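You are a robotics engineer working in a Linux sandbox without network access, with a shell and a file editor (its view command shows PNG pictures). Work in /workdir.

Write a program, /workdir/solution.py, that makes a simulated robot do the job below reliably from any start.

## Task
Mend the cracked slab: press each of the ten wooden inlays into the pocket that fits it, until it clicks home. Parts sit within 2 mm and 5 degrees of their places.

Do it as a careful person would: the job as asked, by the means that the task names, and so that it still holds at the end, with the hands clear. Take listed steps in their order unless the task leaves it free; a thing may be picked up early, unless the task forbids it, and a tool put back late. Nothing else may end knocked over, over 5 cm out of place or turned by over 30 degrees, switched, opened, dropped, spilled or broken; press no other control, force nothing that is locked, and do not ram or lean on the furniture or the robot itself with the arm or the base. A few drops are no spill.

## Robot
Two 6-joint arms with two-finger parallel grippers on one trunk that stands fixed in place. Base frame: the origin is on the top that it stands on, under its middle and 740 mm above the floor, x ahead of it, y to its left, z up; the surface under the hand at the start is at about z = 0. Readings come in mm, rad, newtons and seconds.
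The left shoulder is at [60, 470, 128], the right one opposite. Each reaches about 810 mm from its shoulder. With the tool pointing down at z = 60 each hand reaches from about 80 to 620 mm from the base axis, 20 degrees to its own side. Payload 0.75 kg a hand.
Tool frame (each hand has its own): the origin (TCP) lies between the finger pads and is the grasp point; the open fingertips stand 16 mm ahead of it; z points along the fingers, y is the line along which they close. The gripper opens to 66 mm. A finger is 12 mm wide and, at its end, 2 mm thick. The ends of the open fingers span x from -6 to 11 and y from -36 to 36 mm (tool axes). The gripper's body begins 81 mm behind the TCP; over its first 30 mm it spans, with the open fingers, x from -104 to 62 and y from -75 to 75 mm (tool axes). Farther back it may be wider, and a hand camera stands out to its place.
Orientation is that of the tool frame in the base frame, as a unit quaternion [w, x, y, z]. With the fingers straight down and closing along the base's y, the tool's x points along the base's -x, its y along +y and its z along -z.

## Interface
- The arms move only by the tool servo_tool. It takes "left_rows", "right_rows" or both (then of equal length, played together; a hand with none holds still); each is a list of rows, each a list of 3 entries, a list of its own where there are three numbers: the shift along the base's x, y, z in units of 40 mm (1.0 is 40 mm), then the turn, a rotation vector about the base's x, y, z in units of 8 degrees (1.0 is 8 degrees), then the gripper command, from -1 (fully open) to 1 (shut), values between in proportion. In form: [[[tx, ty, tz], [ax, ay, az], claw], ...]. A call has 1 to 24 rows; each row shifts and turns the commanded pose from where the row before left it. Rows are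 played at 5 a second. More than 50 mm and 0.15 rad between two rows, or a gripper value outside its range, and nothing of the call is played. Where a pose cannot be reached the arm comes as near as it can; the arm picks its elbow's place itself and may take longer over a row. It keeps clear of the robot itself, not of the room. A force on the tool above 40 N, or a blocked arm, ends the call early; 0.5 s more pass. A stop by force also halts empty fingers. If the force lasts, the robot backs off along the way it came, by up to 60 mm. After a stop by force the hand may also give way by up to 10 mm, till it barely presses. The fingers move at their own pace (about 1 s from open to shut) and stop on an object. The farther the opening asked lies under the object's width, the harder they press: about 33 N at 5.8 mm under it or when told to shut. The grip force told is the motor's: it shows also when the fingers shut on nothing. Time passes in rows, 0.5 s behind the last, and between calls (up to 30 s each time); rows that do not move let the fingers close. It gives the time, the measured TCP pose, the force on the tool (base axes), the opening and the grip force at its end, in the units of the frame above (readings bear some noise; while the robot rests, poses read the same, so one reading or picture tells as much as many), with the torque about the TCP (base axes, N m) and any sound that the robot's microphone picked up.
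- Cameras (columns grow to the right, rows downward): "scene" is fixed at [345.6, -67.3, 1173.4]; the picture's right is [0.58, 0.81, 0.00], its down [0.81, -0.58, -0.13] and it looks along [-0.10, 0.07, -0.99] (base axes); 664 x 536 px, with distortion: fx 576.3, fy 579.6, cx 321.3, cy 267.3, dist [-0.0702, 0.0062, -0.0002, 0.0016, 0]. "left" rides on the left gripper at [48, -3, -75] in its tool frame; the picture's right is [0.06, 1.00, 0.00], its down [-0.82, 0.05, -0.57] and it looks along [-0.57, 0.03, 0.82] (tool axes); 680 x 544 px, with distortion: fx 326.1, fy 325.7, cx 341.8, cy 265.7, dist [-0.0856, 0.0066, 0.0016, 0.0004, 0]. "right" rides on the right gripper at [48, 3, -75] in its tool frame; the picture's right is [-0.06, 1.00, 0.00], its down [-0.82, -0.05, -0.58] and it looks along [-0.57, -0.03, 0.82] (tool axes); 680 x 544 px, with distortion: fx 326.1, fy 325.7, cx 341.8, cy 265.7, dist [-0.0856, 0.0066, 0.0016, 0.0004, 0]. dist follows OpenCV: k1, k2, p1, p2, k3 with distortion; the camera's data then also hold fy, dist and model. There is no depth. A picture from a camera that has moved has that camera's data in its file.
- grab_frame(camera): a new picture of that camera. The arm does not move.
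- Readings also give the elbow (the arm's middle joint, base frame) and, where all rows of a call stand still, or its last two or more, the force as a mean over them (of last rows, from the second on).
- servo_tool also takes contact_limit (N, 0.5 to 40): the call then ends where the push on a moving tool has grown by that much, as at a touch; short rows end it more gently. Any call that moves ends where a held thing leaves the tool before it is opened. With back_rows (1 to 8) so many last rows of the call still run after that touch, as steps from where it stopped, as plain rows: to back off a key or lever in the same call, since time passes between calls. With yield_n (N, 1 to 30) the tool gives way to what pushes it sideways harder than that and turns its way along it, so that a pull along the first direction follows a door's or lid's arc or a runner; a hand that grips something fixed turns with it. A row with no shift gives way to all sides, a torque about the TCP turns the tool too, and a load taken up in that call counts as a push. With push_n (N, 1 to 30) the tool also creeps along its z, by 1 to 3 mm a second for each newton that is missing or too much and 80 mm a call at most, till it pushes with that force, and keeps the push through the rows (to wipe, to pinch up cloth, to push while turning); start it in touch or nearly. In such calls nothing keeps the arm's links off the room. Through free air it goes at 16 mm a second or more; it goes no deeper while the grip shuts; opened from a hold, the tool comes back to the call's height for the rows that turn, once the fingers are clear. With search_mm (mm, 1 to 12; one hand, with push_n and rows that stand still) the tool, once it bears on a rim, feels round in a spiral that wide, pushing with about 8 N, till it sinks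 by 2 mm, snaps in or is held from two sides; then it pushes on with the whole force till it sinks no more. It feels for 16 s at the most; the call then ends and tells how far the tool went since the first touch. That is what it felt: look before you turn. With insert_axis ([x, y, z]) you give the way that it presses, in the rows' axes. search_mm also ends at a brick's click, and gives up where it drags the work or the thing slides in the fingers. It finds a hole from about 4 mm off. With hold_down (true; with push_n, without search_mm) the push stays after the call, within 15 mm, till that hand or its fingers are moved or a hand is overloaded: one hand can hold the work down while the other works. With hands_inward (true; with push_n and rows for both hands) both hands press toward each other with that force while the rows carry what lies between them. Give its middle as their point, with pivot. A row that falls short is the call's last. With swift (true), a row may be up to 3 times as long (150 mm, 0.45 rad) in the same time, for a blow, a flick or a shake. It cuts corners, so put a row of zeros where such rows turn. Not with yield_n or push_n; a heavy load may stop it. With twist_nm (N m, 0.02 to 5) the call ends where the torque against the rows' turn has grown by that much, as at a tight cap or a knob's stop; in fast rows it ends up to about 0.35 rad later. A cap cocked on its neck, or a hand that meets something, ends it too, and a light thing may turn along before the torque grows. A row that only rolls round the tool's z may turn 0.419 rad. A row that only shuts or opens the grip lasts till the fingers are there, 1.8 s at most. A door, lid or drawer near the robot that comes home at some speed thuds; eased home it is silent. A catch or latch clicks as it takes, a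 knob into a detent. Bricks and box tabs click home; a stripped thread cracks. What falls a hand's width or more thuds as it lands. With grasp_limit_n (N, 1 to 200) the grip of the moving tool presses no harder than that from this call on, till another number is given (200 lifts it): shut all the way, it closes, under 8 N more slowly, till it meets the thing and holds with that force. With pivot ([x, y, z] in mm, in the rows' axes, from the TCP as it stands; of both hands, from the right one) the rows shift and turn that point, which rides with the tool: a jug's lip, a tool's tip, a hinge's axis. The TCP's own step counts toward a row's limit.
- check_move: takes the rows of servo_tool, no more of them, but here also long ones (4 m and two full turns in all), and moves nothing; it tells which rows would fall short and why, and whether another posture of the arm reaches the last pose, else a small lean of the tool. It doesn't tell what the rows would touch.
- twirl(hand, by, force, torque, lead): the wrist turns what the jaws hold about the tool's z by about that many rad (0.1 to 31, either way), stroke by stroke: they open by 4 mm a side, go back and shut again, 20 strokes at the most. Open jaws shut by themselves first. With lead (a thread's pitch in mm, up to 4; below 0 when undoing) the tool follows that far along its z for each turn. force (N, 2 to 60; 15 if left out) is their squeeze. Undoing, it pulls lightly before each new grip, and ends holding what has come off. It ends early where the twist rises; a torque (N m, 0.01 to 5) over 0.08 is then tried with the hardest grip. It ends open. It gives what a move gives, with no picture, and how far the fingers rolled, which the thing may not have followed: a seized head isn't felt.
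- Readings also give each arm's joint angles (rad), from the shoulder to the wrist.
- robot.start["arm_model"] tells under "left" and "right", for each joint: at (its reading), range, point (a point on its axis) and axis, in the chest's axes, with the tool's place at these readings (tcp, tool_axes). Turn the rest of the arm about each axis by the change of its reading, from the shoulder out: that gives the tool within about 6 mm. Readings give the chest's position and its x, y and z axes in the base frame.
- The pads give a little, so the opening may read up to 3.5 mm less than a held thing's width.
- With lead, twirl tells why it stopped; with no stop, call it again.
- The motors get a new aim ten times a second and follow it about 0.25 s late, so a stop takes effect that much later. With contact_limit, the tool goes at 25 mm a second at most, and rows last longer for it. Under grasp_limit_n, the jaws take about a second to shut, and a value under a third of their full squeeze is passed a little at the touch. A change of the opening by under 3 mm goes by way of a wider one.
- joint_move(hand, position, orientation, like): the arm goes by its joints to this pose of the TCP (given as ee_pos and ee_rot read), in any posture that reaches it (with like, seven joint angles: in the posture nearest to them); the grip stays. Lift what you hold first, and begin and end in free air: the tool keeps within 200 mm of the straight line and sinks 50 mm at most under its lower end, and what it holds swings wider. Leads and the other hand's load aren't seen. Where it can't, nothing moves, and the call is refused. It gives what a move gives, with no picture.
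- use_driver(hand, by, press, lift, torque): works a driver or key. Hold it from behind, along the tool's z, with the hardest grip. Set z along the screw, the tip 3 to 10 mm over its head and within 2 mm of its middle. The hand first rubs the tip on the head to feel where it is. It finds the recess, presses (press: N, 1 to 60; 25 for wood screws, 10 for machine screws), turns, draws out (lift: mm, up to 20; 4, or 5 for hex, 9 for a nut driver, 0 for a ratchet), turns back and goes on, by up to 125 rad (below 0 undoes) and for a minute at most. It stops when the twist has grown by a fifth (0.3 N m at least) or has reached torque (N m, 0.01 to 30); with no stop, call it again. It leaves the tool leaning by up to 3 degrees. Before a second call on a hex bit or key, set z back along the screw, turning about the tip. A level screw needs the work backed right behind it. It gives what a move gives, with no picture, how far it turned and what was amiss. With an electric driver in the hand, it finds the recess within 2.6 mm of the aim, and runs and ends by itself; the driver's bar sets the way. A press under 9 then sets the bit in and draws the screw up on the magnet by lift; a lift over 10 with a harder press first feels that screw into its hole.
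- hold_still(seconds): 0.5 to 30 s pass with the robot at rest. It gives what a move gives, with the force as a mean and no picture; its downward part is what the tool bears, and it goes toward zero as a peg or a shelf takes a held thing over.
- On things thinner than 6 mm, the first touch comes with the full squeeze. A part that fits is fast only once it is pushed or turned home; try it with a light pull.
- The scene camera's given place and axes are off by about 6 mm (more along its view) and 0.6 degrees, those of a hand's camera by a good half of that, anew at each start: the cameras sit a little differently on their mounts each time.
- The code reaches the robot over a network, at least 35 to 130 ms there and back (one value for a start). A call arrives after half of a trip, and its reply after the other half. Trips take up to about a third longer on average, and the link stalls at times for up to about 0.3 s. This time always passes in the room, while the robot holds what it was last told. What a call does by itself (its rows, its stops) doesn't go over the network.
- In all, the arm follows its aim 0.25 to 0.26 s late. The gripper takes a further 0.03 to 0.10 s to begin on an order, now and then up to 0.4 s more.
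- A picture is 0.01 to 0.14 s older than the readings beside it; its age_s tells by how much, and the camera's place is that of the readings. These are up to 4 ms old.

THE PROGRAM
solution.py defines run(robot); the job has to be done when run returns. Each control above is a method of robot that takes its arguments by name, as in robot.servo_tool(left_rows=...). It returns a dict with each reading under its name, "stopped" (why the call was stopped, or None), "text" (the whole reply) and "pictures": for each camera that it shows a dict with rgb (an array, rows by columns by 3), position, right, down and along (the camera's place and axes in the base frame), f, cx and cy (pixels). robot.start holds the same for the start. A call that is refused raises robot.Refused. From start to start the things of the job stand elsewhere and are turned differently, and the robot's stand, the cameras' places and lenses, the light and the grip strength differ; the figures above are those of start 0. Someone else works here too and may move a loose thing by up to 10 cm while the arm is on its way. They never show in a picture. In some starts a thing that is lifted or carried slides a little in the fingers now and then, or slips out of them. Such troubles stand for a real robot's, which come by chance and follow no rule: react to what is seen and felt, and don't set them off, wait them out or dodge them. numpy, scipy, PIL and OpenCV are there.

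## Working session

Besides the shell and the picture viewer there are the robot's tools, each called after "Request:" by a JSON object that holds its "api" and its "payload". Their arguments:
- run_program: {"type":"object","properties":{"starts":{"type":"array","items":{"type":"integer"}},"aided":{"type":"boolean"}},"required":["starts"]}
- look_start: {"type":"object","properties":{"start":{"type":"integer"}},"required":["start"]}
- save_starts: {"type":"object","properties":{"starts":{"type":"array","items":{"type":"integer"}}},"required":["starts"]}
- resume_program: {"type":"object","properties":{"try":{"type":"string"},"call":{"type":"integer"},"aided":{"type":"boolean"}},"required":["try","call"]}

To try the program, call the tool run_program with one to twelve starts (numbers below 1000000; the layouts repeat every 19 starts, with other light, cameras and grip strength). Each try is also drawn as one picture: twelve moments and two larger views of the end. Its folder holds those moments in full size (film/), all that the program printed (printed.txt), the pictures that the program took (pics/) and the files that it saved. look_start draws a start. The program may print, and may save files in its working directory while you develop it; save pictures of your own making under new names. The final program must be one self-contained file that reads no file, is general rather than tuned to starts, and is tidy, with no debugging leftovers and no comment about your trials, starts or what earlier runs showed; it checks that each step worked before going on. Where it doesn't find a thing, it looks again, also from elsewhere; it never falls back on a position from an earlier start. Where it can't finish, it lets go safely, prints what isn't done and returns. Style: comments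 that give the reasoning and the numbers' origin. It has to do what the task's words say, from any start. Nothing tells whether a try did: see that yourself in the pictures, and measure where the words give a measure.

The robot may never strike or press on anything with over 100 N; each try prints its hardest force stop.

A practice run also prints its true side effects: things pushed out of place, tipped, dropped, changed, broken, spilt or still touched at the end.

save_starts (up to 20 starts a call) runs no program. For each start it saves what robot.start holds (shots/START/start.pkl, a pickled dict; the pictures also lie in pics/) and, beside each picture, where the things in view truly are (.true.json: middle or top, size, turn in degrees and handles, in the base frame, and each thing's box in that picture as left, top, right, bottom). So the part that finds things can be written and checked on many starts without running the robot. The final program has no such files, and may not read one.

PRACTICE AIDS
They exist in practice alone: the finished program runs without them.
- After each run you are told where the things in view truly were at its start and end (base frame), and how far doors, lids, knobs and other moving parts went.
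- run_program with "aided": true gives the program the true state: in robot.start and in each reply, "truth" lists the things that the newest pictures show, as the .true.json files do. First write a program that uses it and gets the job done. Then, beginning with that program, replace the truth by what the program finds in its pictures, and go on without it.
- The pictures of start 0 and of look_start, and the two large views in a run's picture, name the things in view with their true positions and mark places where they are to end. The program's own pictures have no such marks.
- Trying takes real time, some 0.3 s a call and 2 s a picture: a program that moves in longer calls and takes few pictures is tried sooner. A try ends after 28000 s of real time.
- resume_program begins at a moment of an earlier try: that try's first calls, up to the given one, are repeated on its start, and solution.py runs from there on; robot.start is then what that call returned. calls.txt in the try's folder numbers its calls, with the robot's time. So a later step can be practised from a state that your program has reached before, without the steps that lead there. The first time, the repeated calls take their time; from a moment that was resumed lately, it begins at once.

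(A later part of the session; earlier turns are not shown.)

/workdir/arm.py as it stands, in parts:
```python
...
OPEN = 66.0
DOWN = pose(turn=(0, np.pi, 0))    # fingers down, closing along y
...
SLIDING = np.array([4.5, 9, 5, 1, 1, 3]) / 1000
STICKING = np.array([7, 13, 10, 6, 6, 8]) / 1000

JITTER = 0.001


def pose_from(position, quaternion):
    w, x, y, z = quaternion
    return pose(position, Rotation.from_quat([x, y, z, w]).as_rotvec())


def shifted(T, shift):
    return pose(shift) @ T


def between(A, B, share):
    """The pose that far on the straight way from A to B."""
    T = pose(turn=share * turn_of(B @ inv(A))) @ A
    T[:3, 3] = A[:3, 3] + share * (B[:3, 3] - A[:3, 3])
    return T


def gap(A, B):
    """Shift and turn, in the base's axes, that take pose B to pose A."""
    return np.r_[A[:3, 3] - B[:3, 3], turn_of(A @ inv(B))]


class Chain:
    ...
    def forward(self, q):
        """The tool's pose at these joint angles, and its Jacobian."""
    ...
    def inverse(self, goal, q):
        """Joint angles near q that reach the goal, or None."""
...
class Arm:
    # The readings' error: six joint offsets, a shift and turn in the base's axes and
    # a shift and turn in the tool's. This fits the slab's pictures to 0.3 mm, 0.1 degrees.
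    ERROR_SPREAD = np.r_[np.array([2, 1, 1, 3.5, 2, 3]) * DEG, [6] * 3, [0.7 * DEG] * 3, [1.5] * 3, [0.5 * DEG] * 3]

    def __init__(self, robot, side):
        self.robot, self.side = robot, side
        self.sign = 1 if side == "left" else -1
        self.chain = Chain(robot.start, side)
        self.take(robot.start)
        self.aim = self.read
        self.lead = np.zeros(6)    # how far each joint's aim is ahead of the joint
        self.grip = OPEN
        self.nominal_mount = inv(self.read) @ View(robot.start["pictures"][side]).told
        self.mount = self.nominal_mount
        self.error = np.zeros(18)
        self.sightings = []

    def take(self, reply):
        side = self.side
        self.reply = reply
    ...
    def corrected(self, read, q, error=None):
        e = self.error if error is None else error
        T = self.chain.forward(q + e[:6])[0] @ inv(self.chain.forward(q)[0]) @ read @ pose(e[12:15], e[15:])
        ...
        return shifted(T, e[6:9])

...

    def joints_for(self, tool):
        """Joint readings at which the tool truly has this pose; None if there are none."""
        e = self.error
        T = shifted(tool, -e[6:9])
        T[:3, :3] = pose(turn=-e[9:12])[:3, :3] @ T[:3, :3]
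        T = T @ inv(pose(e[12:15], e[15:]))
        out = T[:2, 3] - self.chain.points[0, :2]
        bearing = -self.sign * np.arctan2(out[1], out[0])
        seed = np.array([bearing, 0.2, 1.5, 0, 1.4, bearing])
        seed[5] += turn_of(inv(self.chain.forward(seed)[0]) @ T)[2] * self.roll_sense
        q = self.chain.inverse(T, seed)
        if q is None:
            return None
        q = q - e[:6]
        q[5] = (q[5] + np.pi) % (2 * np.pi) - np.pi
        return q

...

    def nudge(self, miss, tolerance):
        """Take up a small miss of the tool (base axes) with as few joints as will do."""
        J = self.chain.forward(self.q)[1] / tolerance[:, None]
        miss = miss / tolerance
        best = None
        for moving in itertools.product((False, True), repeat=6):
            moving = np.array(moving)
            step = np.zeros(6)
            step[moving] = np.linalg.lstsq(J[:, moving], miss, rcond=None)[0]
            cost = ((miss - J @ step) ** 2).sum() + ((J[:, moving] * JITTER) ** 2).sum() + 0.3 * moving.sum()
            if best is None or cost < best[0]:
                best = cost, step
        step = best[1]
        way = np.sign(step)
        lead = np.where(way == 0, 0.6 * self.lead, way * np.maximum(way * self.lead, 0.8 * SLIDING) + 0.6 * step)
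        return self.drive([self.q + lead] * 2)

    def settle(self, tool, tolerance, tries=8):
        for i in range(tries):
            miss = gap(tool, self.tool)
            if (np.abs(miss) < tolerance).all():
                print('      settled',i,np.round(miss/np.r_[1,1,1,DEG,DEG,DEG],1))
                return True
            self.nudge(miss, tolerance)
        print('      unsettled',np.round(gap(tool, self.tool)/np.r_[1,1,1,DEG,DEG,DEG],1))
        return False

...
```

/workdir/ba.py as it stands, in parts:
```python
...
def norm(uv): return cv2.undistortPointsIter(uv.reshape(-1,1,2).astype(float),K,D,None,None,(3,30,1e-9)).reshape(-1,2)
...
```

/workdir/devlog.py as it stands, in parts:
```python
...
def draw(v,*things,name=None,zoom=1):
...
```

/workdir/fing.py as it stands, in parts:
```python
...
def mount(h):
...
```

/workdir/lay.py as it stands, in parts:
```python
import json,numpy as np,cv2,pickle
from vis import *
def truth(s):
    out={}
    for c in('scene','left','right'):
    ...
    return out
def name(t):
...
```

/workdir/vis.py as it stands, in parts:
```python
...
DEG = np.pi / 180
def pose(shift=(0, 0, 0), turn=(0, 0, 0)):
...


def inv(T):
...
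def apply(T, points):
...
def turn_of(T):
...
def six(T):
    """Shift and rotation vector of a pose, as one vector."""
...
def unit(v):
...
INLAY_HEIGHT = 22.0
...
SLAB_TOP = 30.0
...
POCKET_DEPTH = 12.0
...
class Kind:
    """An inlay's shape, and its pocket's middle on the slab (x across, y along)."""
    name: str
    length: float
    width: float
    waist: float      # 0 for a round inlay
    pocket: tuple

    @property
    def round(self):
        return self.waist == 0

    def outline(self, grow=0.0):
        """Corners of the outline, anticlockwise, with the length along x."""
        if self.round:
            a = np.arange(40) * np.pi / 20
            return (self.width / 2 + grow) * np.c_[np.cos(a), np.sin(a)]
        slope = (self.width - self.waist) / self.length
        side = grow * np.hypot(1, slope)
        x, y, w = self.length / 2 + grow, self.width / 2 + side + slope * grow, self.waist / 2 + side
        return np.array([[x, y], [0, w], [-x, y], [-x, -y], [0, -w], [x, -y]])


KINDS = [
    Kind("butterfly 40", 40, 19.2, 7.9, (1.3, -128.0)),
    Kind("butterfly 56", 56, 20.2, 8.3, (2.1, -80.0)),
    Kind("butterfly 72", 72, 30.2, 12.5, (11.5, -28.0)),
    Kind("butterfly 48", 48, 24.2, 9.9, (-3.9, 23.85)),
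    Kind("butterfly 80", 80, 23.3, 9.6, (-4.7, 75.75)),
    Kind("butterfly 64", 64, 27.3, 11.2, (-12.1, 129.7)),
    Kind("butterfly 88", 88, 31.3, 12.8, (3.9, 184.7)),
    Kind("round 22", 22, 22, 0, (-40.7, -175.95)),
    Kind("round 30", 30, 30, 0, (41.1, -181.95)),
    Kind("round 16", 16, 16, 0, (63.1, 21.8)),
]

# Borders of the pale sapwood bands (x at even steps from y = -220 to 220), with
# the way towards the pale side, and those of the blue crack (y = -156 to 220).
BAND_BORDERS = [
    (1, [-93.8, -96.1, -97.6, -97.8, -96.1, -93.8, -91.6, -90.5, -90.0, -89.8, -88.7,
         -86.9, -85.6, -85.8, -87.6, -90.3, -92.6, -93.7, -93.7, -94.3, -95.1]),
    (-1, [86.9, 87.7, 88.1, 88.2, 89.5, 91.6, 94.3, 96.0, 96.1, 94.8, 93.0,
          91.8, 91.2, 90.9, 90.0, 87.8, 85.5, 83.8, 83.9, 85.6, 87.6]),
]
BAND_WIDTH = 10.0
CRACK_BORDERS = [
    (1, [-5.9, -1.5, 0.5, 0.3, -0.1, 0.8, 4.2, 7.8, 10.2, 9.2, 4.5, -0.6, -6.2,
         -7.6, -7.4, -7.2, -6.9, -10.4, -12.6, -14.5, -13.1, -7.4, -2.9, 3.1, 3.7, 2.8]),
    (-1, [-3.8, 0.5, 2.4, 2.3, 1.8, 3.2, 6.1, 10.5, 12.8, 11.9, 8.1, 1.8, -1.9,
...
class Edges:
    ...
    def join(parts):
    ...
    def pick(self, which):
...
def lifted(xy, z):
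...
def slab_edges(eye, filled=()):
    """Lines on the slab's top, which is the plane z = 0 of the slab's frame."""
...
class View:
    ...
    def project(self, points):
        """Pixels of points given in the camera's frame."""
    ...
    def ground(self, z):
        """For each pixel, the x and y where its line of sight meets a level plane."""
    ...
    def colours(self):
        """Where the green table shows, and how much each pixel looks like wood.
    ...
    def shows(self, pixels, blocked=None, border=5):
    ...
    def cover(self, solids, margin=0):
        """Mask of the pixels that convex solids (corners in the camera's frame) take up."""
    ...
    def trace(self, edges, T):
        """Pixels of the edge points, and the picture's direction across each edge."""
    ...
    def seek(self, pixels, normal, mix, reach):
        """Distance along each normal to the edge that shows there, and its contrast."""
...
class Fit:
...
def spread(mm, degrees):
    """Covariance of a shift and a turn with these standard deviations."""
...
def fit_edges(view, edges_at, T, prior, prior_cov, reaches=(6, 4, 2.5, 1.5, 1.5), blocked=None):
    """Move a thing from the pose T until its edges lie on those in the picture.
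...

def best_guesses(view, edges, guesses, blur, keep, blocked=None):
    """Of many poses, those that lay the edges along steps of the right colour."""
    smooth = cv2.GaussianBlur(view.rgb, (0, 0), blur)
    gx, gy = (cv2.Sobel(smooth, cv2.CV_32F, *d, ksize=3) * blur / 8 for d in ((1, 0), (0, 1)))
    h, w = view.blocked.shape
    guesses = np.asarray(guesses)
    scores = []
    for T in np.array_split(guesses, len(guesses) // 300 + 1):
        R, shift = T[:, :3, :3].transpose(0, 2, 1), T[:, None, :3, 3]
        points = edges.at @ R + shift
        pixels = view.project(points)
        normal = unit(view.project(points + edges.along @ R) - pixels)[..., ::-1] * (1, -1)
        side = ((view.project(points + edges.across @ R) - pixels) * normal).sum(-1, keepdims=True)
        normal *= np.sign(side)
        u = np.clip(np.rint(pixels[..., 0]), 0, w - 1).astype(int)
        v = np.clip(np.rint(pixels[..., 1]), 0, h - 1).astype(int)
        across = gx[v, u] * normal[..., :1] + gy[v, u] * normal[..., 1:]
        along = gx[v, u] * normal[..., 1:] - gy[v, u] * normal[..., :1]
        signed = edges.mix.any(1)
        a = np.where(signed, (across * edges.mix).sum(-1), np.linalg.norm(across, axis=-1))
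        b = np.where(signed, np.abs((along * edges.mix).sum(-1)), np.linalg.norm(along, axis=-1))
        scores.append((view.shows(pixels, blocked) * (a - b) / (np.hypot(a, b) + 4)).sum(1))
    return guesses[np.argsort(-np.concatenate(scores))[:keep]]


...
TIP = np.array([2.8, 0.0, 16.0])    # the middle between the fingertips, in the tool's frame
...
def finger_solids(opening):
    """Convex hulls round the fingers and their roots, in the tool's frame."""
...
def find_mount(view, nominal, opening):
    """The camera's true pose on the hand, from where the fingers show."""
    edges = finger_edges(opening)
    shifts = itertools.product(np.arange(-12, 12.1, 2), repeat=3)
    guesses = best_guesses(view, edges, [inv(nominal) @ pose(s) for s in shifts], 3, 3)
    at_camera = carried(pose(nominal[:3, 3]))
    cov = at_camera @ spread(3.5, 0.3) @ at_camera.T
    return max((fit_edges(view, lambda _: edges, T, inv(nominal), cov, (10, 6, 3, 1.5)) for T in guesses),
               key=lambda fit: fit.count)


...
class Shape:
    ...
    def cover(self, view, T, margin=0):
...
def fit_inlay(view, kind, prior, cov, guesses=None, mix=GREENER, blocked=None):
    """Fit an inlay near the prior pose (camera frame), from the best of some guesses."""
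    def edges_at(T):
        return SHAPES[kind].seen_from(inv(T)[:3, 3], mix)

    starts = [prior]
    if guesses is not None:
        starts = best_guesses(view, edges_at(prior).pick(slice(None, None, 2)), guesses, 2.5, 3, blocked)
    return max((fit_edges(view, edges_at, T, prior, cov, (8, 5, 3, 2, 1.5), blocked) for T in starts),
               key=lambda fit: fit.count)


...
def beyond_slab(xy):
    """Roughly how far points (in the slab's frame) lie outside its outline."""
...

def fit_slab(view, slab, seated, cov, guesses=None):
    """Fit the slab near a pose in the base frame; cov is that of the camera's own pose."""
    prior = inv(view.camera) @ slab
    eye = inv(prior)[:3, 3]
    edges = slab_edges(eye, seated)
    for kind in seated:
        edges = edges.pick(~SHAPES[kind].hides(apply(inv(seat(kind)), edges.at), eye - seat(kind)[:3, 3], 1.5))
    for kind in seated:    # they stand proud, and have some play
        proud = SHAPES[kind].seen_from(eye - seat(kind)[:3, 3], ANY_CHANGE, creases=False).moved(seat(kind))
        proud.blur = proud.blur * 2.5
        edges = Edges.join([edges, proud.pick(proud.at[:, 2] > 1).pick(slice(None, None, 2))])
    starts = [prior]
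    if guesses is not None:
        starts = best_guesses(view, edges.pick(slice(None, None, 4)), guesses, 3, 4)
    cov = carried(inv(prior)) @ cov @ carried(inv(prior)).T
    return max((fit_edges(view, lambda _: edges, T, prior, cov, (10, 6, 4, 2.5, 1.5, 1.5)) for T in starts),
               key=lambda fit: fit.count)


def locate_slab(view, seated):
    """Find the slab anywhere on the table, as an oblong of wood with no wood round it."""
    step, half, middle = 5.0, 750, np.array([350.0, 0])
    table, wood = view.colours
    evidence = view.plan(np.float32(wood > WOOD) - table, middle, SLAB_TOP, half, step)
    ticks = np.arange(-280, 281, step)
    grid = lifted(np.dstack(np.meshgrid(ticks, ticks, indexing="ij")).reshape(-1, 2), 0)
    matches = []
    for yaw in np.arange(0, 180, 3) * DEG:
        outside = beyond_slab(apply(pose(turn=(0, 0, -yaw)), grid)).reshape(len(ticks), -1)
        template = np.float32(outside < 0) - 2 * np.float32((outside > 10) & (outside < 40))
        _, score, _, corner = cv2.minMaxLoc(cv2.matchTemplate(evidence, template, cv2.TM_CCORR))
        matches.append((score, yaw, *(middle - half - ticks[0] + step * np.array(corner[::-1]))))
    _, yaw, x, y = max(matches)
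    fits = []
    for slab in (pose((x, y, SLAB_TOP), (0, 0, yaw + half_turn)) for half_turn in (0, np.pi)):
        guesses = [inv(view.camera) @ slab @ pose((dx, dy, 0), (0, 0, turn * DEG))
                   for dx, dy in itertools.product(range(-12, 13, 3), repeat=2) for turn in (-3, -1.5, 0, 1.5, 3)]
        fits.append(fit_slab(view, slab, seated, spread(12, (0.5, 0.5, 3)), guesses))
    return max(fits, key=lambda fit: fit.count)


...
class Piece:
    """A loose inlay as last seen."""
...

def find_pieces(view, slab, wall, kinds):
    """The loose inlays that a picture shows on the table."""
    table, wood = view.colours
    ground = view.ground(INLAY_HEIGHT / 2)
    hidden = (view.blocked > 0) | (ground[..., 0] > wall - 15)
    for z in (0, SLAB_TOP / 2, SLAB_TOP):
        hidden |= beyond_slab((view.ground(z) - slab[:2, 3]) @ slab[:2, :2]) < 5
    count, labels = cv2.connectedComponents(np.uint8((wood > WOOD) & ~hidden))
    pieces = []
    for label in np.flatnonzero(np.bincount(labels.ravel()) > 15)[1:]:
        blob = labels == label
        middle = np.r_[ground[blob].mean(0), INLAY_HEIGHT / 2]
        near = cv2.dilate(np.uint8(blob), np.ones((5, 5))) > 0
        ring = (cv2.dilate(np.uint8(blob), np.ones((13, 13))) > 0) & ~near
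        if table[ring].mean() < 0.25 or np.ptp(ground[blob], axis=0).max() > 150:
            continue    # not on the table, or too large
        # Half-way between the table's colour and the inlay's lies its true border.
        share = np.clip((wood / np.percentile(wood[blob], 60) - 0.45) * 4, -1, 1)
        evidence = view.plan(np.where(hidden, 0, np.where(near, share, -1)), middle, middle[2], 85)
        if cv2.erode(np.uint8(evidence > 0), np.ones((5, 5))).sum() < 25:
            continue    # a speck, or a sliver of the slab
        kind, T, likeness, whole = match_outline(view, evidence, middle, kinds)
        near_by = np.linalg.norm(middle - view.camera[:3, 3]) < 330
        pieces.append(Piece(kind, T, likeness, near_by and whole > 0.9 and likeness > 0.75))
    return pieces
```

```bash
cd /workdir && cat > t3.py <<'E'
from lay import *
from arm import *
from fing import mount
np.set_printoptions(precision=2,suppress=True,linewidth=160)
U=np.r_[1,1,1,DEG,DEG,DEG]
st,L=pickle.load(open(f'runs/013_start3/log.pkl','rb'))
N=mount('right'); M=inv(find_mount(View(st['pictures']['right']),N,66).T); S=pose((318,0,30))
rows=[];E=None
for n,k,x in L[1:]:
    if n=='grab_frame':
        v=View(x['pictures']['right']); v.blocked=v.cover([apply(inv(M),s) for s in finger_solids(66)],5)
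        if E is None:
            P=inv(v.told)@S; G=[pose(turn=np.array((a,b,c))*DEG)@P for a in np.arange(-9,9.1,1.2) for b in np.arange(-9,9.1,1.2) for c in (-6,-3,0,3,6)]
            f=fit_slab(v,S,[],spread(8,4),G); E=inv(v.told)@S@inv(f.T)
        v.camera=v.told@E; f=fit_slab(v,S,[],spread(3,1))
        true=S@inv(f.T)@inv(E)@inv(N); rows.append(('pic',gap(v.told@inv(N),true)/U,true,f.share))
    else: rows.append((n[:4],pose_from(x['right_ee_pos'],x['right_ee_rot'])))
for i in range(0,len(rows),5):
    a,p1,b,p2,c=rows[i:i+5]; ref=p2[2]
    print(i//5,'true1',gap(p1[2],ref)[:3],'told1',p1[1][:3],'told2',p2[1][:3],'| read',gap(a[1],ref)[:3],gap(b[1],ref)[:3],gap(c[1],ref)[:3])
E
python t3.py
```

```text
0 true1 [0.21 0.1  0.39] told1 [ 2.8   1.06 -3.84] told2 [ 2.81  1.14 -3.66] | read [ 3.51  1.68 -3.89] [ 3.31  1.78 -4.09] [ 3.21  1.78 -4.29]
1 true1 [-0.48  0.25  1.3 ] told1 [ 3.26  0.79 -4.94] told2 [ 2.9   1.13 -3.83] | read [ 3.28  1.69 -4.07] [ 3.08  1.49 -4.27] [ 3.08  1.49 -4.47]
2 true1 [-0.36  0.14  0.76] told1 [ 3.17  0.88 -4.4 ] told2 [ 2.6   0.92 -3.54] | read [ 3.34  1.54 -4.11] [ 3.24  1.44 -4.01] [ 3.04  1.44 -3.91]
3 true1 [ 0.85 -1.37 -2.69] told1 [ 3.76  1.96 -5.06] told2 [ 4.4   0.45 -7.65] | read [ 4.99  1.4  -7.95] [ 4.79  1.1  -7.85] [ 4.69  1.   -7.85]
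4 true1 [-0.49  0.2   1.22] told1 [ 3.17  0.68 -5.69] told2 [ 2.79  0.99 -4.46] | read [ 3.14  1.57 -4.97] [ 3.34  1.67 -4.87] [ 3.44  1.67 -4.87]
5 true1 [ 0.14 -0.34 -0.91] told1 [ 3.29  0.83 -5.06] told2 [ 3.55  0.62 -6.06] | read [ 3.88  1.36 -6.43] [ 3.98  1.46 -6.53] [ 4.08  1.46 -6.53]
6 true1 [ 0.28 -0.03 -0.65] told1 [ 2.89  0.96 -3.64] told2 [ 3.07  0.94 -4.3 ] | read [ 3.37  1.72 -4.58] [ 3.17  1.72 -4.48] [ 3.07  1.62 -4.38]
7 true1 [-0.17 -0.16 -0.36] told1 [ 2.67  1.05 -3.6 ] told2 [ 2.54  1.04 -3.64] | read [ 2.73  1.53 -4.45] [ 2.93  1.83 -4.15] [ 2.93  2.03 -3.85]
8 true1 [ 0.14 -0.46 -0.01] told1 [ 2.78  1.38 -3.75] told2 [ 2.93  1.36 -3.46] | read [ 3.51  1.4  -4.35] [ 3.51  2.2  -4.15] [ 3.61  2.3  -3.85]
9 true1 [-0.04 -0.03 -0.65] told1 [ 2.71  1.4  -3.25] told2 [ 2.81  1.51 -3.68] | read [ 3.1   1.88 -4.41] [ 3.2   2.08 -4.21] [ 3.3   2.18 -4.01]
10 true1 [-0.73  0.62  4.07] told1 [ 4.6   0.2  -9.12] told2 [ 3.88  1.05 -4.94] | read [ 4.02  1.46 -5.24] [ 4.02  1.66 -5.14] [ 4.02  1.86 -5.14]
11 true1 [ 0.31 -0.29 -1.85] told1 [ 3.35  0.65 -5.45] told2 [ 3.67  0.39 -7.19] | read [ 4.38  1.03 -7.92] [ 4.28  1.03 -7.72] [ 4.28  1.03 -7.52]
```

```bash
cd /workdir && cat >> t3.py <<'E'
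print([round(r[3],2) for r in rows if r[0]=='pic'], six(E)/U)
from devlog import draw
draw(v,(f.T,slab_edges(inv(f.T)[:3,3])),name='v/a.png',zoom=1)
E
python t3.py | tail -2
```

```text
11 true1 [ 0.31 -0.29 -1.85] told1 [ 3.35  0.65 -5.45] told2 [ 3.67  0.39 -7.19] | read [ 4.38  1.03 -7.92] [ 4.28  1.03 -7.72] [ 4.28  1.03 -7.52]
[0.48, 0.49, 0.51, 0.49, 0.5, 0.46, 0.51, 0.63, 0.53, 0.51, 0.52, 0.55, 0.47, 0.48, 0.48, 0.52, 0.5, 0.49, 0.5, 0.5, 0.82, 0.49, 0.53, 0.58] [-4.68  1.85 -2.42  3.08  3.76  7.04]
```

View /workdir/v/a.png

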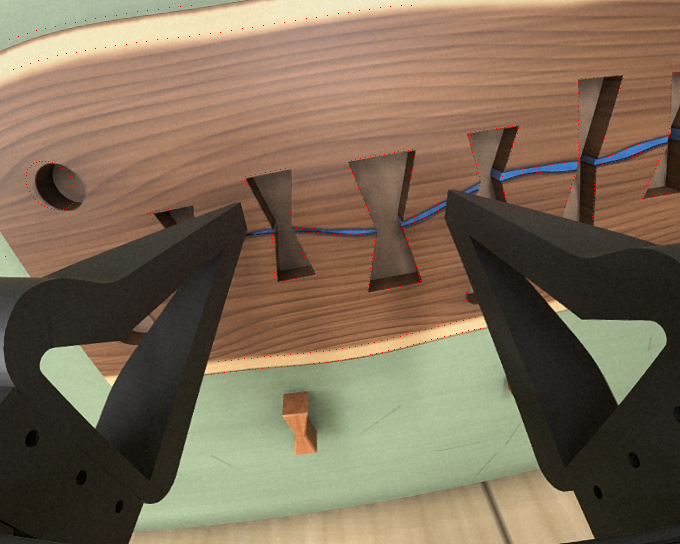

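```bash
cd /workdir && sed -n 338,362p vis.py
```

```text
def fit_edges(view, edges_at, T, prior, prior_cov, reaches=(6, 4, 2.5, 1.5, 1.5), blocked=None):
    """Move a thing from the pose T until its edges lie on those in the picture.

    The prior pose (with its covariance in the thing's frame) decides what the
    edges leave open.
    """
    prior_info = np.linalg.inv(prior_cov)
    result = Fit(T, 0.0, 0, prior_cov)
    for reach in reaches:
        edges = edges_at(T)
        edges = edges.pick(view.shows(view.project(apply(T, edges.at)), blocked))
        if len(edges.at) < 8:
            return Fit(T, 0.0, 0, prior_cov)
        pixels, normal = view.trace(edges, T)
        distance, contrast = view.seek(pixels, normal, edges.mix, reach)
        found = pixels + distance[:, None] * normal
        trust = np.clip((contrast - 2.5) / 8, 0, 1)    # grain alone reaches about 3 levels

        def miss(T):
            return ((found - view.project(apply(T, edges.at))) * normal).sum(1)

        for _ in range(3):
            r = miss(T)
            J = np.array([(r - miss(T @ pose(d[:3], d[3:]))) / d.sum()
                          for d in np.diag([1e-2] * 3 + [1e-4] * 3)]).T
```

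```bash
cd /workdir && python - <<'E'
s=open('vis.py').read()
a=s.index('def fit_edges('); b=s.index('def best_guesses(')
s=s[:a]+'''def fit_edges(view, edges_at, T, prior, prior_cov, reach, blocked=None):
    """Move a thing from the pose T until its edges lie on those in the picture.

    The edges are sought within so many pixels at first, and ever nearer as the pose
    comes to rest. The prior pose (with its covariance in the thing's frame) decides
    what they leave open.
    """
    prior_info = np.linalg.inv(prior_cov)
    rounds = 0
    while True:
        edges = edges_at(T)
        edges = edges.pick(view.shows(view.project(apply(T, edges.at)), blocked))
        if len(edges.at) < 8:
            return Fit(T, 0.0, 0, prior_cov)
        stride = len(edges.at) // 300 + 1 if reach > 3 else 1
        edges = edges.pick(slice(None, None, stride))
        pixels, normal = view.trace(edges, T)
        distance, contrast = view.seek(pixels, normal, edges.mix, reach)
        found = pixels + distance[:, None] * normal
        trust = np.clip((contrast - 2.5) / 8, 0, 1)    # grain alone reaches about 3 levels

        def miss(T):
            return ((found - view.project(apply(T, edges.at))) * normal).sum(1)

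        for _ in range(3):
            r = miss(T)
            J = np.array([(r - miss(T @ pose(d[:3], d[3:]))) / d.sum()
                          for d in np.diag([1e-2] * 3 + [1e-4] * 3)]).T
            # Neighbouring points share their errors, so each counts as a third.
            scale = np.maximum(edges.blur * 1.5, reach / 4)
            weight = stride * trust / (1 + (r / scale) ** 2) / edges.blur ** 2 / 3
            info = J.T @ (J * weight[:, None]) + prior_info
            step = np.linalg.solve(info, J.T @ (weight * r) + prior_info @ six(inv(T) @ prior))
            T = T @ pose(step[:3], step[3:])
        rounds += 1
        if rounds == 4 or np.percentile(np.abs(miss(T) - distance), 95) < reach / 10:
            if reach <= 1.5:
                good = (np.abs(miss(T)) < 0.5 + edges.blur) & (trust > 0.1)
                return Fit(T, float(good.mean()), int(good.sum()), np.linalg.inv(info))
            reach, rounds = max(reach * 0.55, 1.5), 0


'''+s[b:]
s=s.replace("inv(nominal), cov, (10, 6, 3, 1.5))","inv(nominal), cov, 9)").replace("cov, (8, 5, 3, 2, 1.5), blocked)","cov, 8, blocked)").replace("cov, (10, 6, 4, 2.5, 1.5, 1.5))","cov, reach)").replace("def fit_slab(view, slab, seated, cov, guesses=None):","def fit_slab(view, slab, seated, cov, guesses=None, reach=9):")
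open('vis.py','w').write(s)
E
sed -i 's/spread(8,4),G)/spread(8,4),G,16)/' t3.py; time python t3.py
```

```text
0 true1 [ 0.22 -0.01  0.24] told1 [-0. -0. -0.] told2 [ 0.02 -0.03  0.03] | read [ 0.71  0.51 -0.19] [ 0.51  0.61 -0.39] [ 0.41  0.61 -0.59]
1 true1 [0.01 0.03 0.15] told1 [0.02 0.03 0.04] told2 [ 0.14  0.15 -0.  ] | read [ 0.52  0.71 -0.24] [ 0.32  0.51 -0.44] [ 0.32  0.51 -0.64]
2 true1 [ 0.17  0.12 -0.07] told1 [ 0.18  0.01 -0.14] told2 [ 0.14  0.03 -0.11] | read [ 0.88  0.66 -0.69] [ 0.78  0.56 -0.59] [ 0.58  0.56 -0.49]
3 true1 [ 0.14  0.14 -0.04] told1 [ 0.41 -0.12  0.01] told2 [ 0.34 -0.12  0.07] | read [ 0.93  0.83 -0.24] [ 0.73  0.53 -0.14] [ 0.63  0.43 -0.14]
4 true1 [-0.15 -0.07 -0.08] told1 [-0.16  0.21  0.21] told2 [-0.2   0.25  0.14] | read [ 0.15  0.83 -0.37] [ 0.35  0.93 -0.27] [ 0.45  0.93 -0.27]
5 true1 [-0.12 -0.08  0.06] told1 [-0.03  0.25  0.2 ] told2 [-0.03  0.31  0.17] | read [ 0.3   1.04 -0.2 ] [ 0.4   1.14 -0.3 ] [ 0.5   1.14 -0.3 ]
6 true1 [ 0.14  0.03 -0.08] told1 [ 0.09 -0.01 -0.16] told2 [ 0.12  0.03 -0.25] | read [ 0.42  0.82 -0.53] [ 0.22  0.82 -0.43] [ 0.12  0.72 -0.33]
7 true1 [-0.07 -0.19 -0.31] told1 [-0.01  0.26  0.04] told2 [-0.04  0.23  0.05] | read [ 0.15  0.71 -0.75] [ 0.35  1.01 -0.45] [ 0.35  1.21 -0.15]
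8 true1 [ 0.03 -0.49 -0.31] told1 [ 0.11  0.2  -0.09] told2 [ 0.15  0.16 -0.11] | read [ 0.73  0.19 -1.  ] [ 0.73  0.99 -0.8 ] [ 0.83  1.09 -0.5 ]
9 true1 [-0.11 -0.11 -0.21] told1 [ 0.09  0.25 -0.05] told2 [ 0.11  0.28 -0.05] | read [ 0.4   0.65 -0.78] [ 0.5   0.85 -0.58] [ 0.6   0.95 -0.38]
10 true1 [ 0.01 -0.19 -0.07] told1 [ 0.32  0.27 -0.23] told2 [ 0.35  0.3  -0.19] | read [ 0.49  0.72 -0.49] [ 0.49  0.92 -0.39] [ 0.49  1.12 -0.39]
11 true1 [ 0.06 -0.04 -0.18] told1 [-0.15 -0.01 -0.15] told2 [-0.07 -0.02 -0.22] | read [ 0.64  0.62 -0.95] [ 0.54  0.62 -0.75] [ 0.54  0.62 -0.55]
[0.91, 0.9, 0.9, 0.9, 0.9, 0.91, 0.91, 0.92, 0.89, 0.91, 0.91, 0.91, 0.92, 0.91, 0.91, 0.91, 0.9, 0.89, 0.9, 0.89, 0.9, 0.89, 0.89, 0.89] [  0.17   6.55 -12.41   4.66   0.64   7.8 ]
real	0m2.569s
user	0m2.443s
sys	0m0.188s
```

```bash
cd /workdir && python - <<'E'
s=open('arm.py').read()
s=s.replace('''

JITTER = 0.001
''','''JITTER = 0.001     # a joint that is moved at all stops about this far off
WRIST = np.array([0, 0, -200.0])    # where the last three axes meet, in the tool's frame
FULL_REACH = 590.0    # of the wrist: links of 306 and 300 mm, the elbow 25 degrees short of straight


class Trouble(Exception):
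    """A step did not go as planned; the main loop takes stock and goes on."""
''')
s=s.replace("[6] * 3, [0.7 * DEG] * 3","[15, 15, 6], [0.7 * DEG] * 3")
a=s.index('    def joints_for('); b=s.index('    def nudge(')
s=s[:a]+'''    @property
    def shoulder(self):
        return self.chain.points[1] + self.error[6:9]

    def joints_for(self, tool):
        """Joint readings at which the tool truly has this pose; None if there are no good ones."""
        e = self.error
        T = shifted(tool, -e[6:9])
        T[:3, :3] = pose(turn=-e[9:12])[:3, :3] @ T[:3, :3]
        T = T @ inv(pose(e[12:15], e[15:]))
        out = apply(T, WRIST) - self.chain.points[1]
        seed = np.array([-self.sign * np.arctan2(out[1], out[0]), 0.3, 1.6, 0, 1.2, 0])
        seeded, J = self.chain.forward(seed)
        seed[5] = turn_of(T @ inv(seeded)) @ J[3:, 5]
        q = self.chain.inverse(T, seed)
        if q is None:
            return None
        q = q - e[:6]
        q[5] = (q[5] + np.pi) % (2 * np.pi) - np.pi
        # Clear of the joints' stops, of a straight elbow and of a straight wrist.
        inside = (q > self.chain.range[:, 0] + 0.08) & (q < self.chain.range[:, 1] - 0.08)
        return q if inside.all() and q[2] > 0.5 and q[4] > 0.3 and abs(q[3]) < 1.5 else None

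    def within_reach(self, tool):
        """The pose, drawn level towards the shoulder as far as need be."""
        out = apply(tool, WRIST) - self.shoulder
        excess = np.linalg.norm(out[:2]) - np.sqrt(FULL_REACH ** 2 - out[2] ** 2)
        return shifted(tool, np.r_[-max(excess, 0) * unit(out[:2]), 0])

    def way(self, tools):
        """Joint angles along the way through these poses; None if there is no such way.

        The first and last joints turn evenly and the rest goes straight, so that
        long ways bend round the shoulder and the wrist never winds past its stop.
        """
        knots = [self.q]
        for tool in tools:
            start, goal = knots[-1], self.joints_for(tool)
            if goal is None:
                return None
            spin = (goal - start) * (1, 0, 0, 0, 0, 1)
            A, B = self.chain.forward(start)[0], self.chain.forward(goal - spin)[0]
            n = int(np.linalg.norm(gap(A, B)[:3]) / 30 + np.abs(goal - start).max() / 0.15) + 1
            q = start
            for s in np.arange(1, n + 1) / n:
                q = self.chain.inverse(between(A, B, s), q)
                if q is None:
                    return None
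                knots.append(q + s * spin)
        return np.array(knots)

    # -- moves

    def play(self, aims, grip=None, **options):
        """Send the aim through these poses (in the readings' frame), a row each."""
        if grip is not None:
            self.grip = grip
        claw = float(np.clip(1 - 2 * self.grip / OPEN, -1, 1))
        for first in range(0, len(aims), 24):
            rows = []
            for aim in aims[first:first + 24]:
                step = gap(aim, self.aim)
                rows.append([(step[:3] / 40).tolist(), (step[3:] / (8 * DEG)).tolist(), claw])
                self.aim = aim
            self.take(self.robot.servo_tool(**{self.side + "_rows": rows}, **options))
            self.heard_click |= "snap" in self.reply["text"]
            if self.reply["stopped"]:
                raise Trouble(self.reply["stopped"])

    def drive(self, joints, grip=None, **options):
        """Move the aims through these joint angles.

        Sag and earlier stops leave the robot's aim unknown by some millimetres, so each
        move starts afresh from the readings and from the lead that friction allows.
        """
        before, last = self.q, self.q + self.lead
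        self.aim = self.chain.forward(last)[0]
        self.play([self.chain.forward(q)[0] for q in joints], grip, **options)
        for q in joints:
            self.lead, last = np.clip(self.lead + q - last, -SLIDING, SLIDING), q
        self.lead = np.where(np.abs(self.q - before) > 3 * STICKING, self.lead,
                             np.clip(last - self.q, -STICKING, STICKING))

    def follow(self, knots, grip=None, speed=35.0):
        """Move along a way at so many mm a row, with each aim leading its joint."""
        poses = [self.chain.forward(q)[0] for q in knots]
        steps = np.array([gap(B, A) for A, B in zip(poses, poses[1:])])
        rows = np.r_[0, np.cumsum(np.maximum(np.linalg.norm(steps[:, :3], axis=1) / speed,
                                             np.linalg.norm(steps[:, 3:], axis=1) / 0.11) + 1e-6)]
        ticks = np.linspace(0, rows[-1], int(rows[-1]) + 2)
        path = np.array([np.interp(ticks, rows, column) for column in knots.T]).T
        aims, lead = [], self.lead
        for last, q in zip(path, path[1:]):
            lead = np.where(np.abs(q - last) > 0.001, np.sign(q - last) * SLIDING, lead)
            aims.append(q + lead)
        self.drive(aims + aims[-1:], grip)

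    def go(self, tool, grip=None, speed=30.0):
        knots = self.way([tool])
        if knots is None:
            raise Trouble("out of reach")
        self.follow(knots, grip, speed)

    def stay(self, rows, grip=None, **options):
        self.play([self.aim] * rows, grip, **options)

'''+s[b:]
s=s.replace("        self.sightings = []\n","        self.sightings = []\n        self.held = None           # the inlay in the fingers, with its pose in the tool's frame\n        self.heard_click = False\n")
s=s.replace("        return self.drive([self.q + lead] * 2)","        self.drive([self.q + lead] * 2)")
s=s.replace("print('      settled'","say('      settled'").replace("print('      unsettled'","say('      unsettled'")
s=s.replace("from vis import *\n","from vis import *\nfrom devlog import say\n")
open('arm.py','w').write(s)

s=open('vis.py').read()
s=s.replace("def find_pieces(view, slab, wall, kinds):","def find_pieces(view, slab, borders, kinds):")
s=s.replace("hidden = (view.blocked > 0) | (ground[..., 0] > wall - 15)","hidden = (view.blocked > 0) | (ground < borders[0] + 15).any(2) | (ground > borders[1] - 15).any(2)")
s=s.replace("fits.append(fit_slab(view, slab, seated, spread(12, (0.5, 0.5, 3)), guesses))","fits.append(fit_slab(view, slab, seated, spread(12, (0.5, 0.5, 3)), guesses, 6))")
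open('vis.py','w').write(s)
E
cat > plan.py <<'E'
from arm import *

# ---------------------------------------------------------------------------
# What is known of the table, and where the hand fits
# ---------------------------------------------------------------------------
PROUD = INLAY_HEIGHT - POCKET_DEPTH
GRIP_DEPTH = 7.5      # of the fingertips below the inlay's top; 10 mm stay above the slab
CRUISE = SLAB_TOP + PROUD + 18    # the arm may sag 6 mm below its way


def lattice(*spans):
    """Points at most 25 mm apart that fill a box."""
    return np.array(list(itertools.product(*(np.linspace(a, b, int((b - a) / 25) + 2) for a, b in spans))))


# The hand in the tool's frame: rail, motor, camera and wrist, as the pictures show them.
BODY = np.concatenate([lattice((-35, 35), (-74, 74), (-105, -81)), lattice((-110, -40), (-30, 30), (-150, -81)),
                       lattice((41, 65), (-24, 24), (-110, -70)), lattice((-36, 36), (-36, 36), (-210, -140))])


def finger_points(opening):
    rings = [(16, -2, 8, 2.4), (8, -5, 9.5, 5.7), (0, -8, 11, 9), (-12, -12, 13.5, 14),
             (-24, -17, 16, 19), (-56, -29, 23, 32)]    # z, from x, to x, thickness
    return np.array([(x, side * (opening / 2 + y), z) for z, x0, x1, thickness in rings
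                     for x in (x0, x1) for y in (0, thickness) for side in (-1, 1)])


def inlay_points(kind):
    return np.array([(x * kind.length / 2, y * kind.width / 2, 0) for x in np.linspace(-1, 1, 5) for y in (-1, 1)])


def placed(poses, points):
    """The points under each of many poses."""
    return points @ poses[:, :3, :3].transpose(0, 2, 1) + poses[:, None, :3, 3]


def symmetries(kind):
    """The turns that leave an inlay's shape as it is."""
    return np.array([pose(turn=(0, 0, a * DEG)) for a in range(0, 360, 15 if kind.round else 180)])


class Room:
    def __init__(self, arms):
        self.arms = arms
        self.slab = None
        self.borders = None    # the table's least and greatest x and y
        self.loose = []
        self.seated = []

    @property
    def missing(self):
        return [kind for kind in KINDS if kind not in self.seated]

    def fixed_clearance(self, points):
        """Distance of points from the wall at the table's far edge and from the robot's stand."""
        middle = np.mean([arm.shoulder[:2] for arm in self.arms], axis=0)
        # Uprights as x and y, radius and height: the trunk, its foot, each arm's plate and column.
        uprights = [(middle + (-80, 0), 22, 2000), (middle + (-75, 0), 52, 35)]
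        for arm in self.arms:
            uprights += [(arm.shoulder[:2] + (-15, 0), 100, 25), (arm.shoulder[:2], 70, 200)]
        gaps = [np.maximum(np.linalg.norm(points[..., :2] - xy, axis=-1) - radius, points[..., 2] - top)
                for xy, radius, top in uprights]
        return np.min(gaps + [self.borders[1][0] - 10 - points[..., 0]], axis=0)

    def clearance(self, points, skip=None):
        """Distance of points from everything that stands on the table."""
        z = points[..., 2]
        gaps = [self.fixed_clearance(points),
                np.maximum(beyond_slab(apply(inv(self.slab), points)), z - SLAB_TOP - PROUD)]
        for piece in self.loose:
            if piece is not skip:
                beyond = np.abs(apply(inv(piece.T), points)[..., :2]) - (piece.kind.length / 2, piece.kind.width / 2)
                gaps.append(np.maximum(beyond.max(-1), z - INLAY_HEIGHT))
        return np.min(gaps, axis=0)

    def strain(self, arm, tools):
        """Cost of the stretch: the straighter the arm, the more it sags."""
        reach = np.linalg.norm(placed(tools, WRIST[None])[:, 0] - arm.shoulder, axis=1)
        return np.where(reach > FULL_REACH, np.inf, (np.maximum(reach - 530, 0) / 28) ** 2)

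    def effort(self, arm, tools, fingers=None, skip=None):
        """Cost of tool poses for stretch and crowding; infinite where they won't do."""
        cost = self.strain(arm, tools)
        near = np.isfinite(cost)
        if near.any():
            body = placed(tools[near], BODY)
            room = np.minimum(self.clearance(body), body[..., 2]).min(1)
            cost[near] += np.where(room < 8, np.inf, (np.maximum(38 - room, 0) / 10) ** 2)
            if fingers is not None:
                room = self.clearance(placed(tools[near], fingers), skip).min(1)
                cost[near] += np.where(room < -3, np.inf, (np.maximum(10 - room, 0) / 3) ** 2)
        return cost

    def note(self, view, found, tolerance):
        """Bring the list of loose inlays up to date with what a picture shows."""
        table = view.colours[0]
        found, kept = list(found), []
        for old in self.loose:
            new = min(found, key=lambda piece: np.linalg.norm(piece.middle - old.middle), default=None)
            distance = np.inf if new is None else np.linalg.norm(new.middle - old.middle)
            pixels = view.pixels(old.middle + lifted(old.kind.outline()[:, ::-1] * 0.2, 0))
            if distance < 25:
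                found.remove(new)
                kept.append(old if old.sharp and not new.sharp and distance < tolerance else new)
            elif not (view.shows(pixels).all() and table[tuple(pixels.astype(int).T[::-1])].all()):
                kept.append(old)    # hidden, but not seen to be gone
        self.loose = kept + found


# ---------------------------------------------------------------------------
# Choosing a grasp, a way into the pocket, or a place to hand the inlay over
# ---------------------------------------------------------------------------
MOST_LEAN = 20      # degrees, for pressing in; the fingertips' corners then still clear the slab
RELAY_COST = 9.0


@dataclass
class Grasp:
    cost: float
    arm: Arm
    piece: Piece
    tool: np.ndarray      # the tool's pose in the inlay's frame, before the fingers shut
    held: np.ndarray      # the inlay's pose in the tool's frame, after it
    opening: float


def grip_pose(lean, roll=0):
    """The tool in an inlay's frame: fingers across the waist, leaning along the length."""
    tip = INLAY_HEIGHT - GRIP_DEPTH + 5 * abs(np.sin(lean * DEG))    # the tip is 10 mm wide
    return pose((0, 0, tip), (roll * DEG, 0, 0)) @ pose(turn=(0, lean * DEG, 0)) @ DOWN @ pose(-TIP)


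def cheapest(arm, tools, costs):
    """Index and cost of the best pose that the joints allow."""
    for i in np.argsort(costs)[:12]:
        if np.isfinite(costs[i]) and arm.joints_for(tools[i]) is not None:
            return i, costs[i]
    return None, np.inf


def plan_seating(room, arm, kind, held, shunned=()):
    """The best way round for a held inlay in its pocket: its pose on the slab's top, and the cost."""
    places = pose((*kind.pocket, 0)) @ symmetries(kind)
    tools = room.slab @ places @ inv(held)
    costs = room.effort(arm, tools) + room.strain(arm, pose((0, 0, 25)) @ tools) / 4
    i, cost = cheapest(arm, tools, costs + aversion(tools, shunned))
    return (None if i is None else places[i]), cost


def aversion(tools, shunned):
    """Cost that makes a new attempt differ from those that failed."""
    cost = np.zeros(len(tools))
    for failed in shunned:
        near = np.linalg.norm(tools[:, :3, 3] - failed[:3, 3], axis=1) < 40
        cost += 6 * near * np.exp(-((tools[:, :3, :3] - failed[:3, :3]) ** 2).sum((1, 2)) / 0.15)
    return cost


def plan_grasp(room, arm, piece, shunned=()):
    """The arm's best grasp of an inlay, counting what must follow; None if there is none.

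    Beyond the plain reach the tool leans outward. The jaws then also come in askew,
    and turn the inlay into line as they shut.
    """
    kind, best = piece.kind, None
    plain = [(lean, 0, 0) for lean in (0, -7, 7, -14, 14, -MOST_LEAN, MOST_LEAN)]
    steep = [(lean, 0, 0) for lean in (-28, 28, -35, 35)]
    askew = [] if kind.round else [(lean, roll, skew) for lean in (0, -20, 20, -28, 28, -35, 35)
                                   for roll in (0, -12, 12) for skew in (0, -18, 18, -35, 35) if roll or skew]
    for lean, roll, skew in plain + steep + askew:
        cost = (lean / 12) ** 2 + (roll / 5) ** 2 + (skew / 12) ** 2
        if best is not None and cost + RELAY_COST * ((lean, roll, skew) not in plain) >= best.cost:
            continue
        opening = max(kind.waist + 20, kind.round * kind.width + 15) + 0.55 * abs(skew)
        turns = symmetries(kind) @ pose(turn=(0, 0, skew * DEG)) @ grip_pose(lean, roll)
        tools = piece.T @ turns
        i, effort = cheapest(arm, tools, room.effort(arm, tools, finger_points(opening), piece)
                             + aversion(tools, shunned))
        if i is None:
            continue
        held = inv(grip_pose(lean))
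        onward = plan_seating(room, arm, kind, held)[1] if (lean, roll, skew) in plain else np.inf
        cost += effort + min(onward, RELAY_COST)
        if best is None or cost < best.cost:
            best = Grasp(cost, arm, piece, turns[i], held, opening)
    return best


def plan_set_down(room, arm, kind, held):
    """A free place on the table from which an upright grasp leads into the pocket."""
    upright = grip_pose(0)
    spots = lattice((90, 600), (-450, 450))
    spots = spots[room.clearance(lifted(spots, 0)) > kind.width / 2 + 15]
    places = np.tile([pose(turn=(0, 0, a * DEG)) for a in range(0, 360, 20)], (len(spots), 1, 1))
    places[:, :2, 3] = np.repeat(spots, 18, axis=0)
    leaning = [grip_pose(lean) for lean in (-14, 14)]

    def onward(places, cost_of):
        return np.min([cost_of(other, places @ grip) + extra + min(seating[other], 100)
                       for other in room.arms for grip, extra in zip([upright] + leaning, (0, 2, 2))], axis=0)

    seating = {other: min(plan_seating(room, other, kind, inv(grip))[1] for grip in [upright] + leaning)
               for other in room.arms}
    fingers = finger_points(kind.width + 20)
    free = room.clearance(placed(places, inlay_points(kind))).min(1)
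    costs = (np.where(free < 10, np.inf, (np.maximum(30 - free, 0) / 8) ** 2)
             + np.linalg.norm(places[:, :3, 3] - arm.tool[:3, 3], axis=1) / 300)
    rough = costs + room.strain(arm, places @ inv(held)) + onward(places, room.strain)
    short = np.argsort(rough)[:250]
    places, tools = places[short], places[short] @ inv(held)
    costs = (costs[short] + room.effort(arm, tools, fingers)
             + onward(places, lambda other, grips: room.effort(other, grips, fingers)))
    i, _ = cheapest(arm, tools, costs)
    return None if i is None else places[i]


def plan_way(room, arm, goal):
    """Joint angles of a way to the goal: straight up, across at a safe height, straight down."""
    points = np.concatenate([finger_points(arm.opening), BODY]
                            + ([apply(arm.held.T, inlay_points(arm.held.kind))] if arm.held else []))

    def raised(tool):
        return arm.within_reach(shifted(tool, (0, 0, max(CRUISE - apply(tool, points)[:, 2].min(), 0))))

    def drawn_in(tool):
        # Within this patch the hand may turn freely, clear of trunk, shoulder and wall.
        out = tool[:2, 3] - arm.shoulder[:2]
        xy = arm.shoulder[:2] + unit(out) * np.clip(np.linalg.norm(out), 300, 420)
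        return arm.within_reach(shifted(tool, np.r_[np.maximum(xy, (230, -np.inf)) - tool[:2, 3], 10]))

    def margin(knots):
        tools = np.array([arm.corrected(arm.chain.forward(q)[0], q) for q in knots])
        return room.fixed_clearance(placed(tools, BODY)).min(1)

    first, last = raised(arm.tool), raised(goal)
    ways = [arm.way([first, *via, last, goal]) for via in ([], [drawn_in(first), drawn_in(last)])]
    ways = [knots for knots in ways if knots is not None]
    if not ways:
        raise Trouble("no way there")
    return max(ways, key=lambda knots: min(margin(knots).min(), *(margin(knots[[0, -1]]) - 3), 30))
E
cat >> devlog.py <<'E'
def say(*a): print(*a)
E
cat > tp.py <<'E'
"""planner alone, with the true places"""
from lay import *
from plan import *
import time,sys
np.set_printoptions(precision=0,suppress=True,linewidth=200)
class R: pass
KN={k.name:k for k in KINDS}
for s in map(int,sys.argv[1:]) if sys.argv[1:] else range(19):
  r=R(); r.start=pickle.load(open(f'shots/{s}/start.pkl','rb')); arms=[Arm(r,h) for h in('left','right')]
  room=Room(arms); T=truth(s); sl=T.pop('slab')['centre']; room.slab=pose((*sl[:2],30)); room.borders=np.array([[-100,sl[1]-650],[sl[0]+377,sl[1]+650]])
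  room.loose=[Piece(KN[n],pose((*t['centre'][:2],0),(0,0,(t['yaw']-90)*DEG)),1,True) for n,t in T.items()]
  out=[]; t0=time.time(); worst=99
  def mv(a,goal):
      global worst
      try: k=plan_way(room,a,goal)
      except Trouble: out.append('NOWAY'); k=np.array([a.joints_for(goal)])
      tools=np.array([a.chain.forward(q)[0] for q in k]); worst=min(worst,room.fixed_clearance(placed(tools,BODY)).min())
      a.q=k[-1]; a.read=tools[-1]
  while room.loose and len(out)<25:
    G=[g for g in (plan_grasp(room,a,p) for p in room.loose for a in arms) if g]
    if not G: out.append('STUCK %s'%[(p.kind.name,p.middle) for p in room.loose]); break
    g=min(G,key=lambda g:g.cost); a=g.arm; k=g.piece.kind; tool=g.piece.T@g.tool
    mv(a,a.within_reach(shifted(tool,(0,0,70)))); mv(a,tool); room.loose.remove(g.piece); a.held=Piece(k,g.held,1,True)
    lean=np.degrees(np.arcsin(g.held[0,2])); pl,c=plan_seating(room,a,k,g.held); odd=np.degrees(np.linalg.norm(turn_of(inv(g.tool)@inv(g.held)@inv(g.held)@g.held))) 
    txt='%s%s%s:%.0f'%(a.side[0].upper(),k.name[0],k.name[-2:],g.cost)+('/l%.0f'%lean if abs(lean)>1 else '')+('/o%.0f'%g.opening if g.opening>k.waist+21 and not k.round else '')
    if pl is not None and abs(lean)<21: room.seated.append(k); mv(a,shifted(room.slab@pl@inv(g.held),(0,0,25)))
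    else:
        pl=plan_set_down(room,a,k,g.held)
        if pl is None: out.append(txt+' NOSPOT'); break
        room.loose.append(Piece(k,pl,1,True)); txt+='>(%d,%d)'%tuple(pl[:2,3]); mv(a,pl@inv(g.held))
    a.held=None; out.append(txt)
  print(s,len(out),'%.0fs'%(time.time()-t0),'gap%.0f'%worst,' '.join(out))
E
python tp.py 0 2 4 7
```

```text
0 12 3s gap46 Lb64:0 Lb80:0 Rb56:0 Rr22:0 Lb48:0 Rr30:1/l7 Rr16:3/l-20 Lb72:3/l14 Rb88:9>(162,-36) Lb88:0 Lb40:9>(162,36) Rb40:0
2 14 3s gap46 Lb64:0 Lb80:0 Lr16:0 Lb72:0 Lb56:1/l7 Lb40:5/l14 Rb88:9>(187,-36) Lb88:0 Rb48:9>(211,-36) Lb48:0 Lr30:9>(187,36) Rr30:0 Rr22:16/l28>(527,-231) Rr22:0
4 15 4s gap10 Lb64:0 Rb56:0 Rr22:0 Lr16:6/l-20 Rb48:8/l7 Lb72:9>(211,36) Rb72:0 Lb40:9>(187,36) Rb40:0 Lr30:9>(187,36) Rr30:0 Rb88:16/l-20/o43>(211,-12) Lb88:0 Lb80:29/l-35/o40>(502,206) Lb80:0/l7
7 13 3s gap41 Lb64:0 Rb56:0 Rr22:0 Lb80:1/l7 Rr16:2/l14 Rb72:4/l20 Rb48:7/l-20 Rb88:9>(187,-36) Lb88:0 Lr30:9>(211,36) Rr30:0 Lb40:9/l7>(211,12) Rb40:0
```

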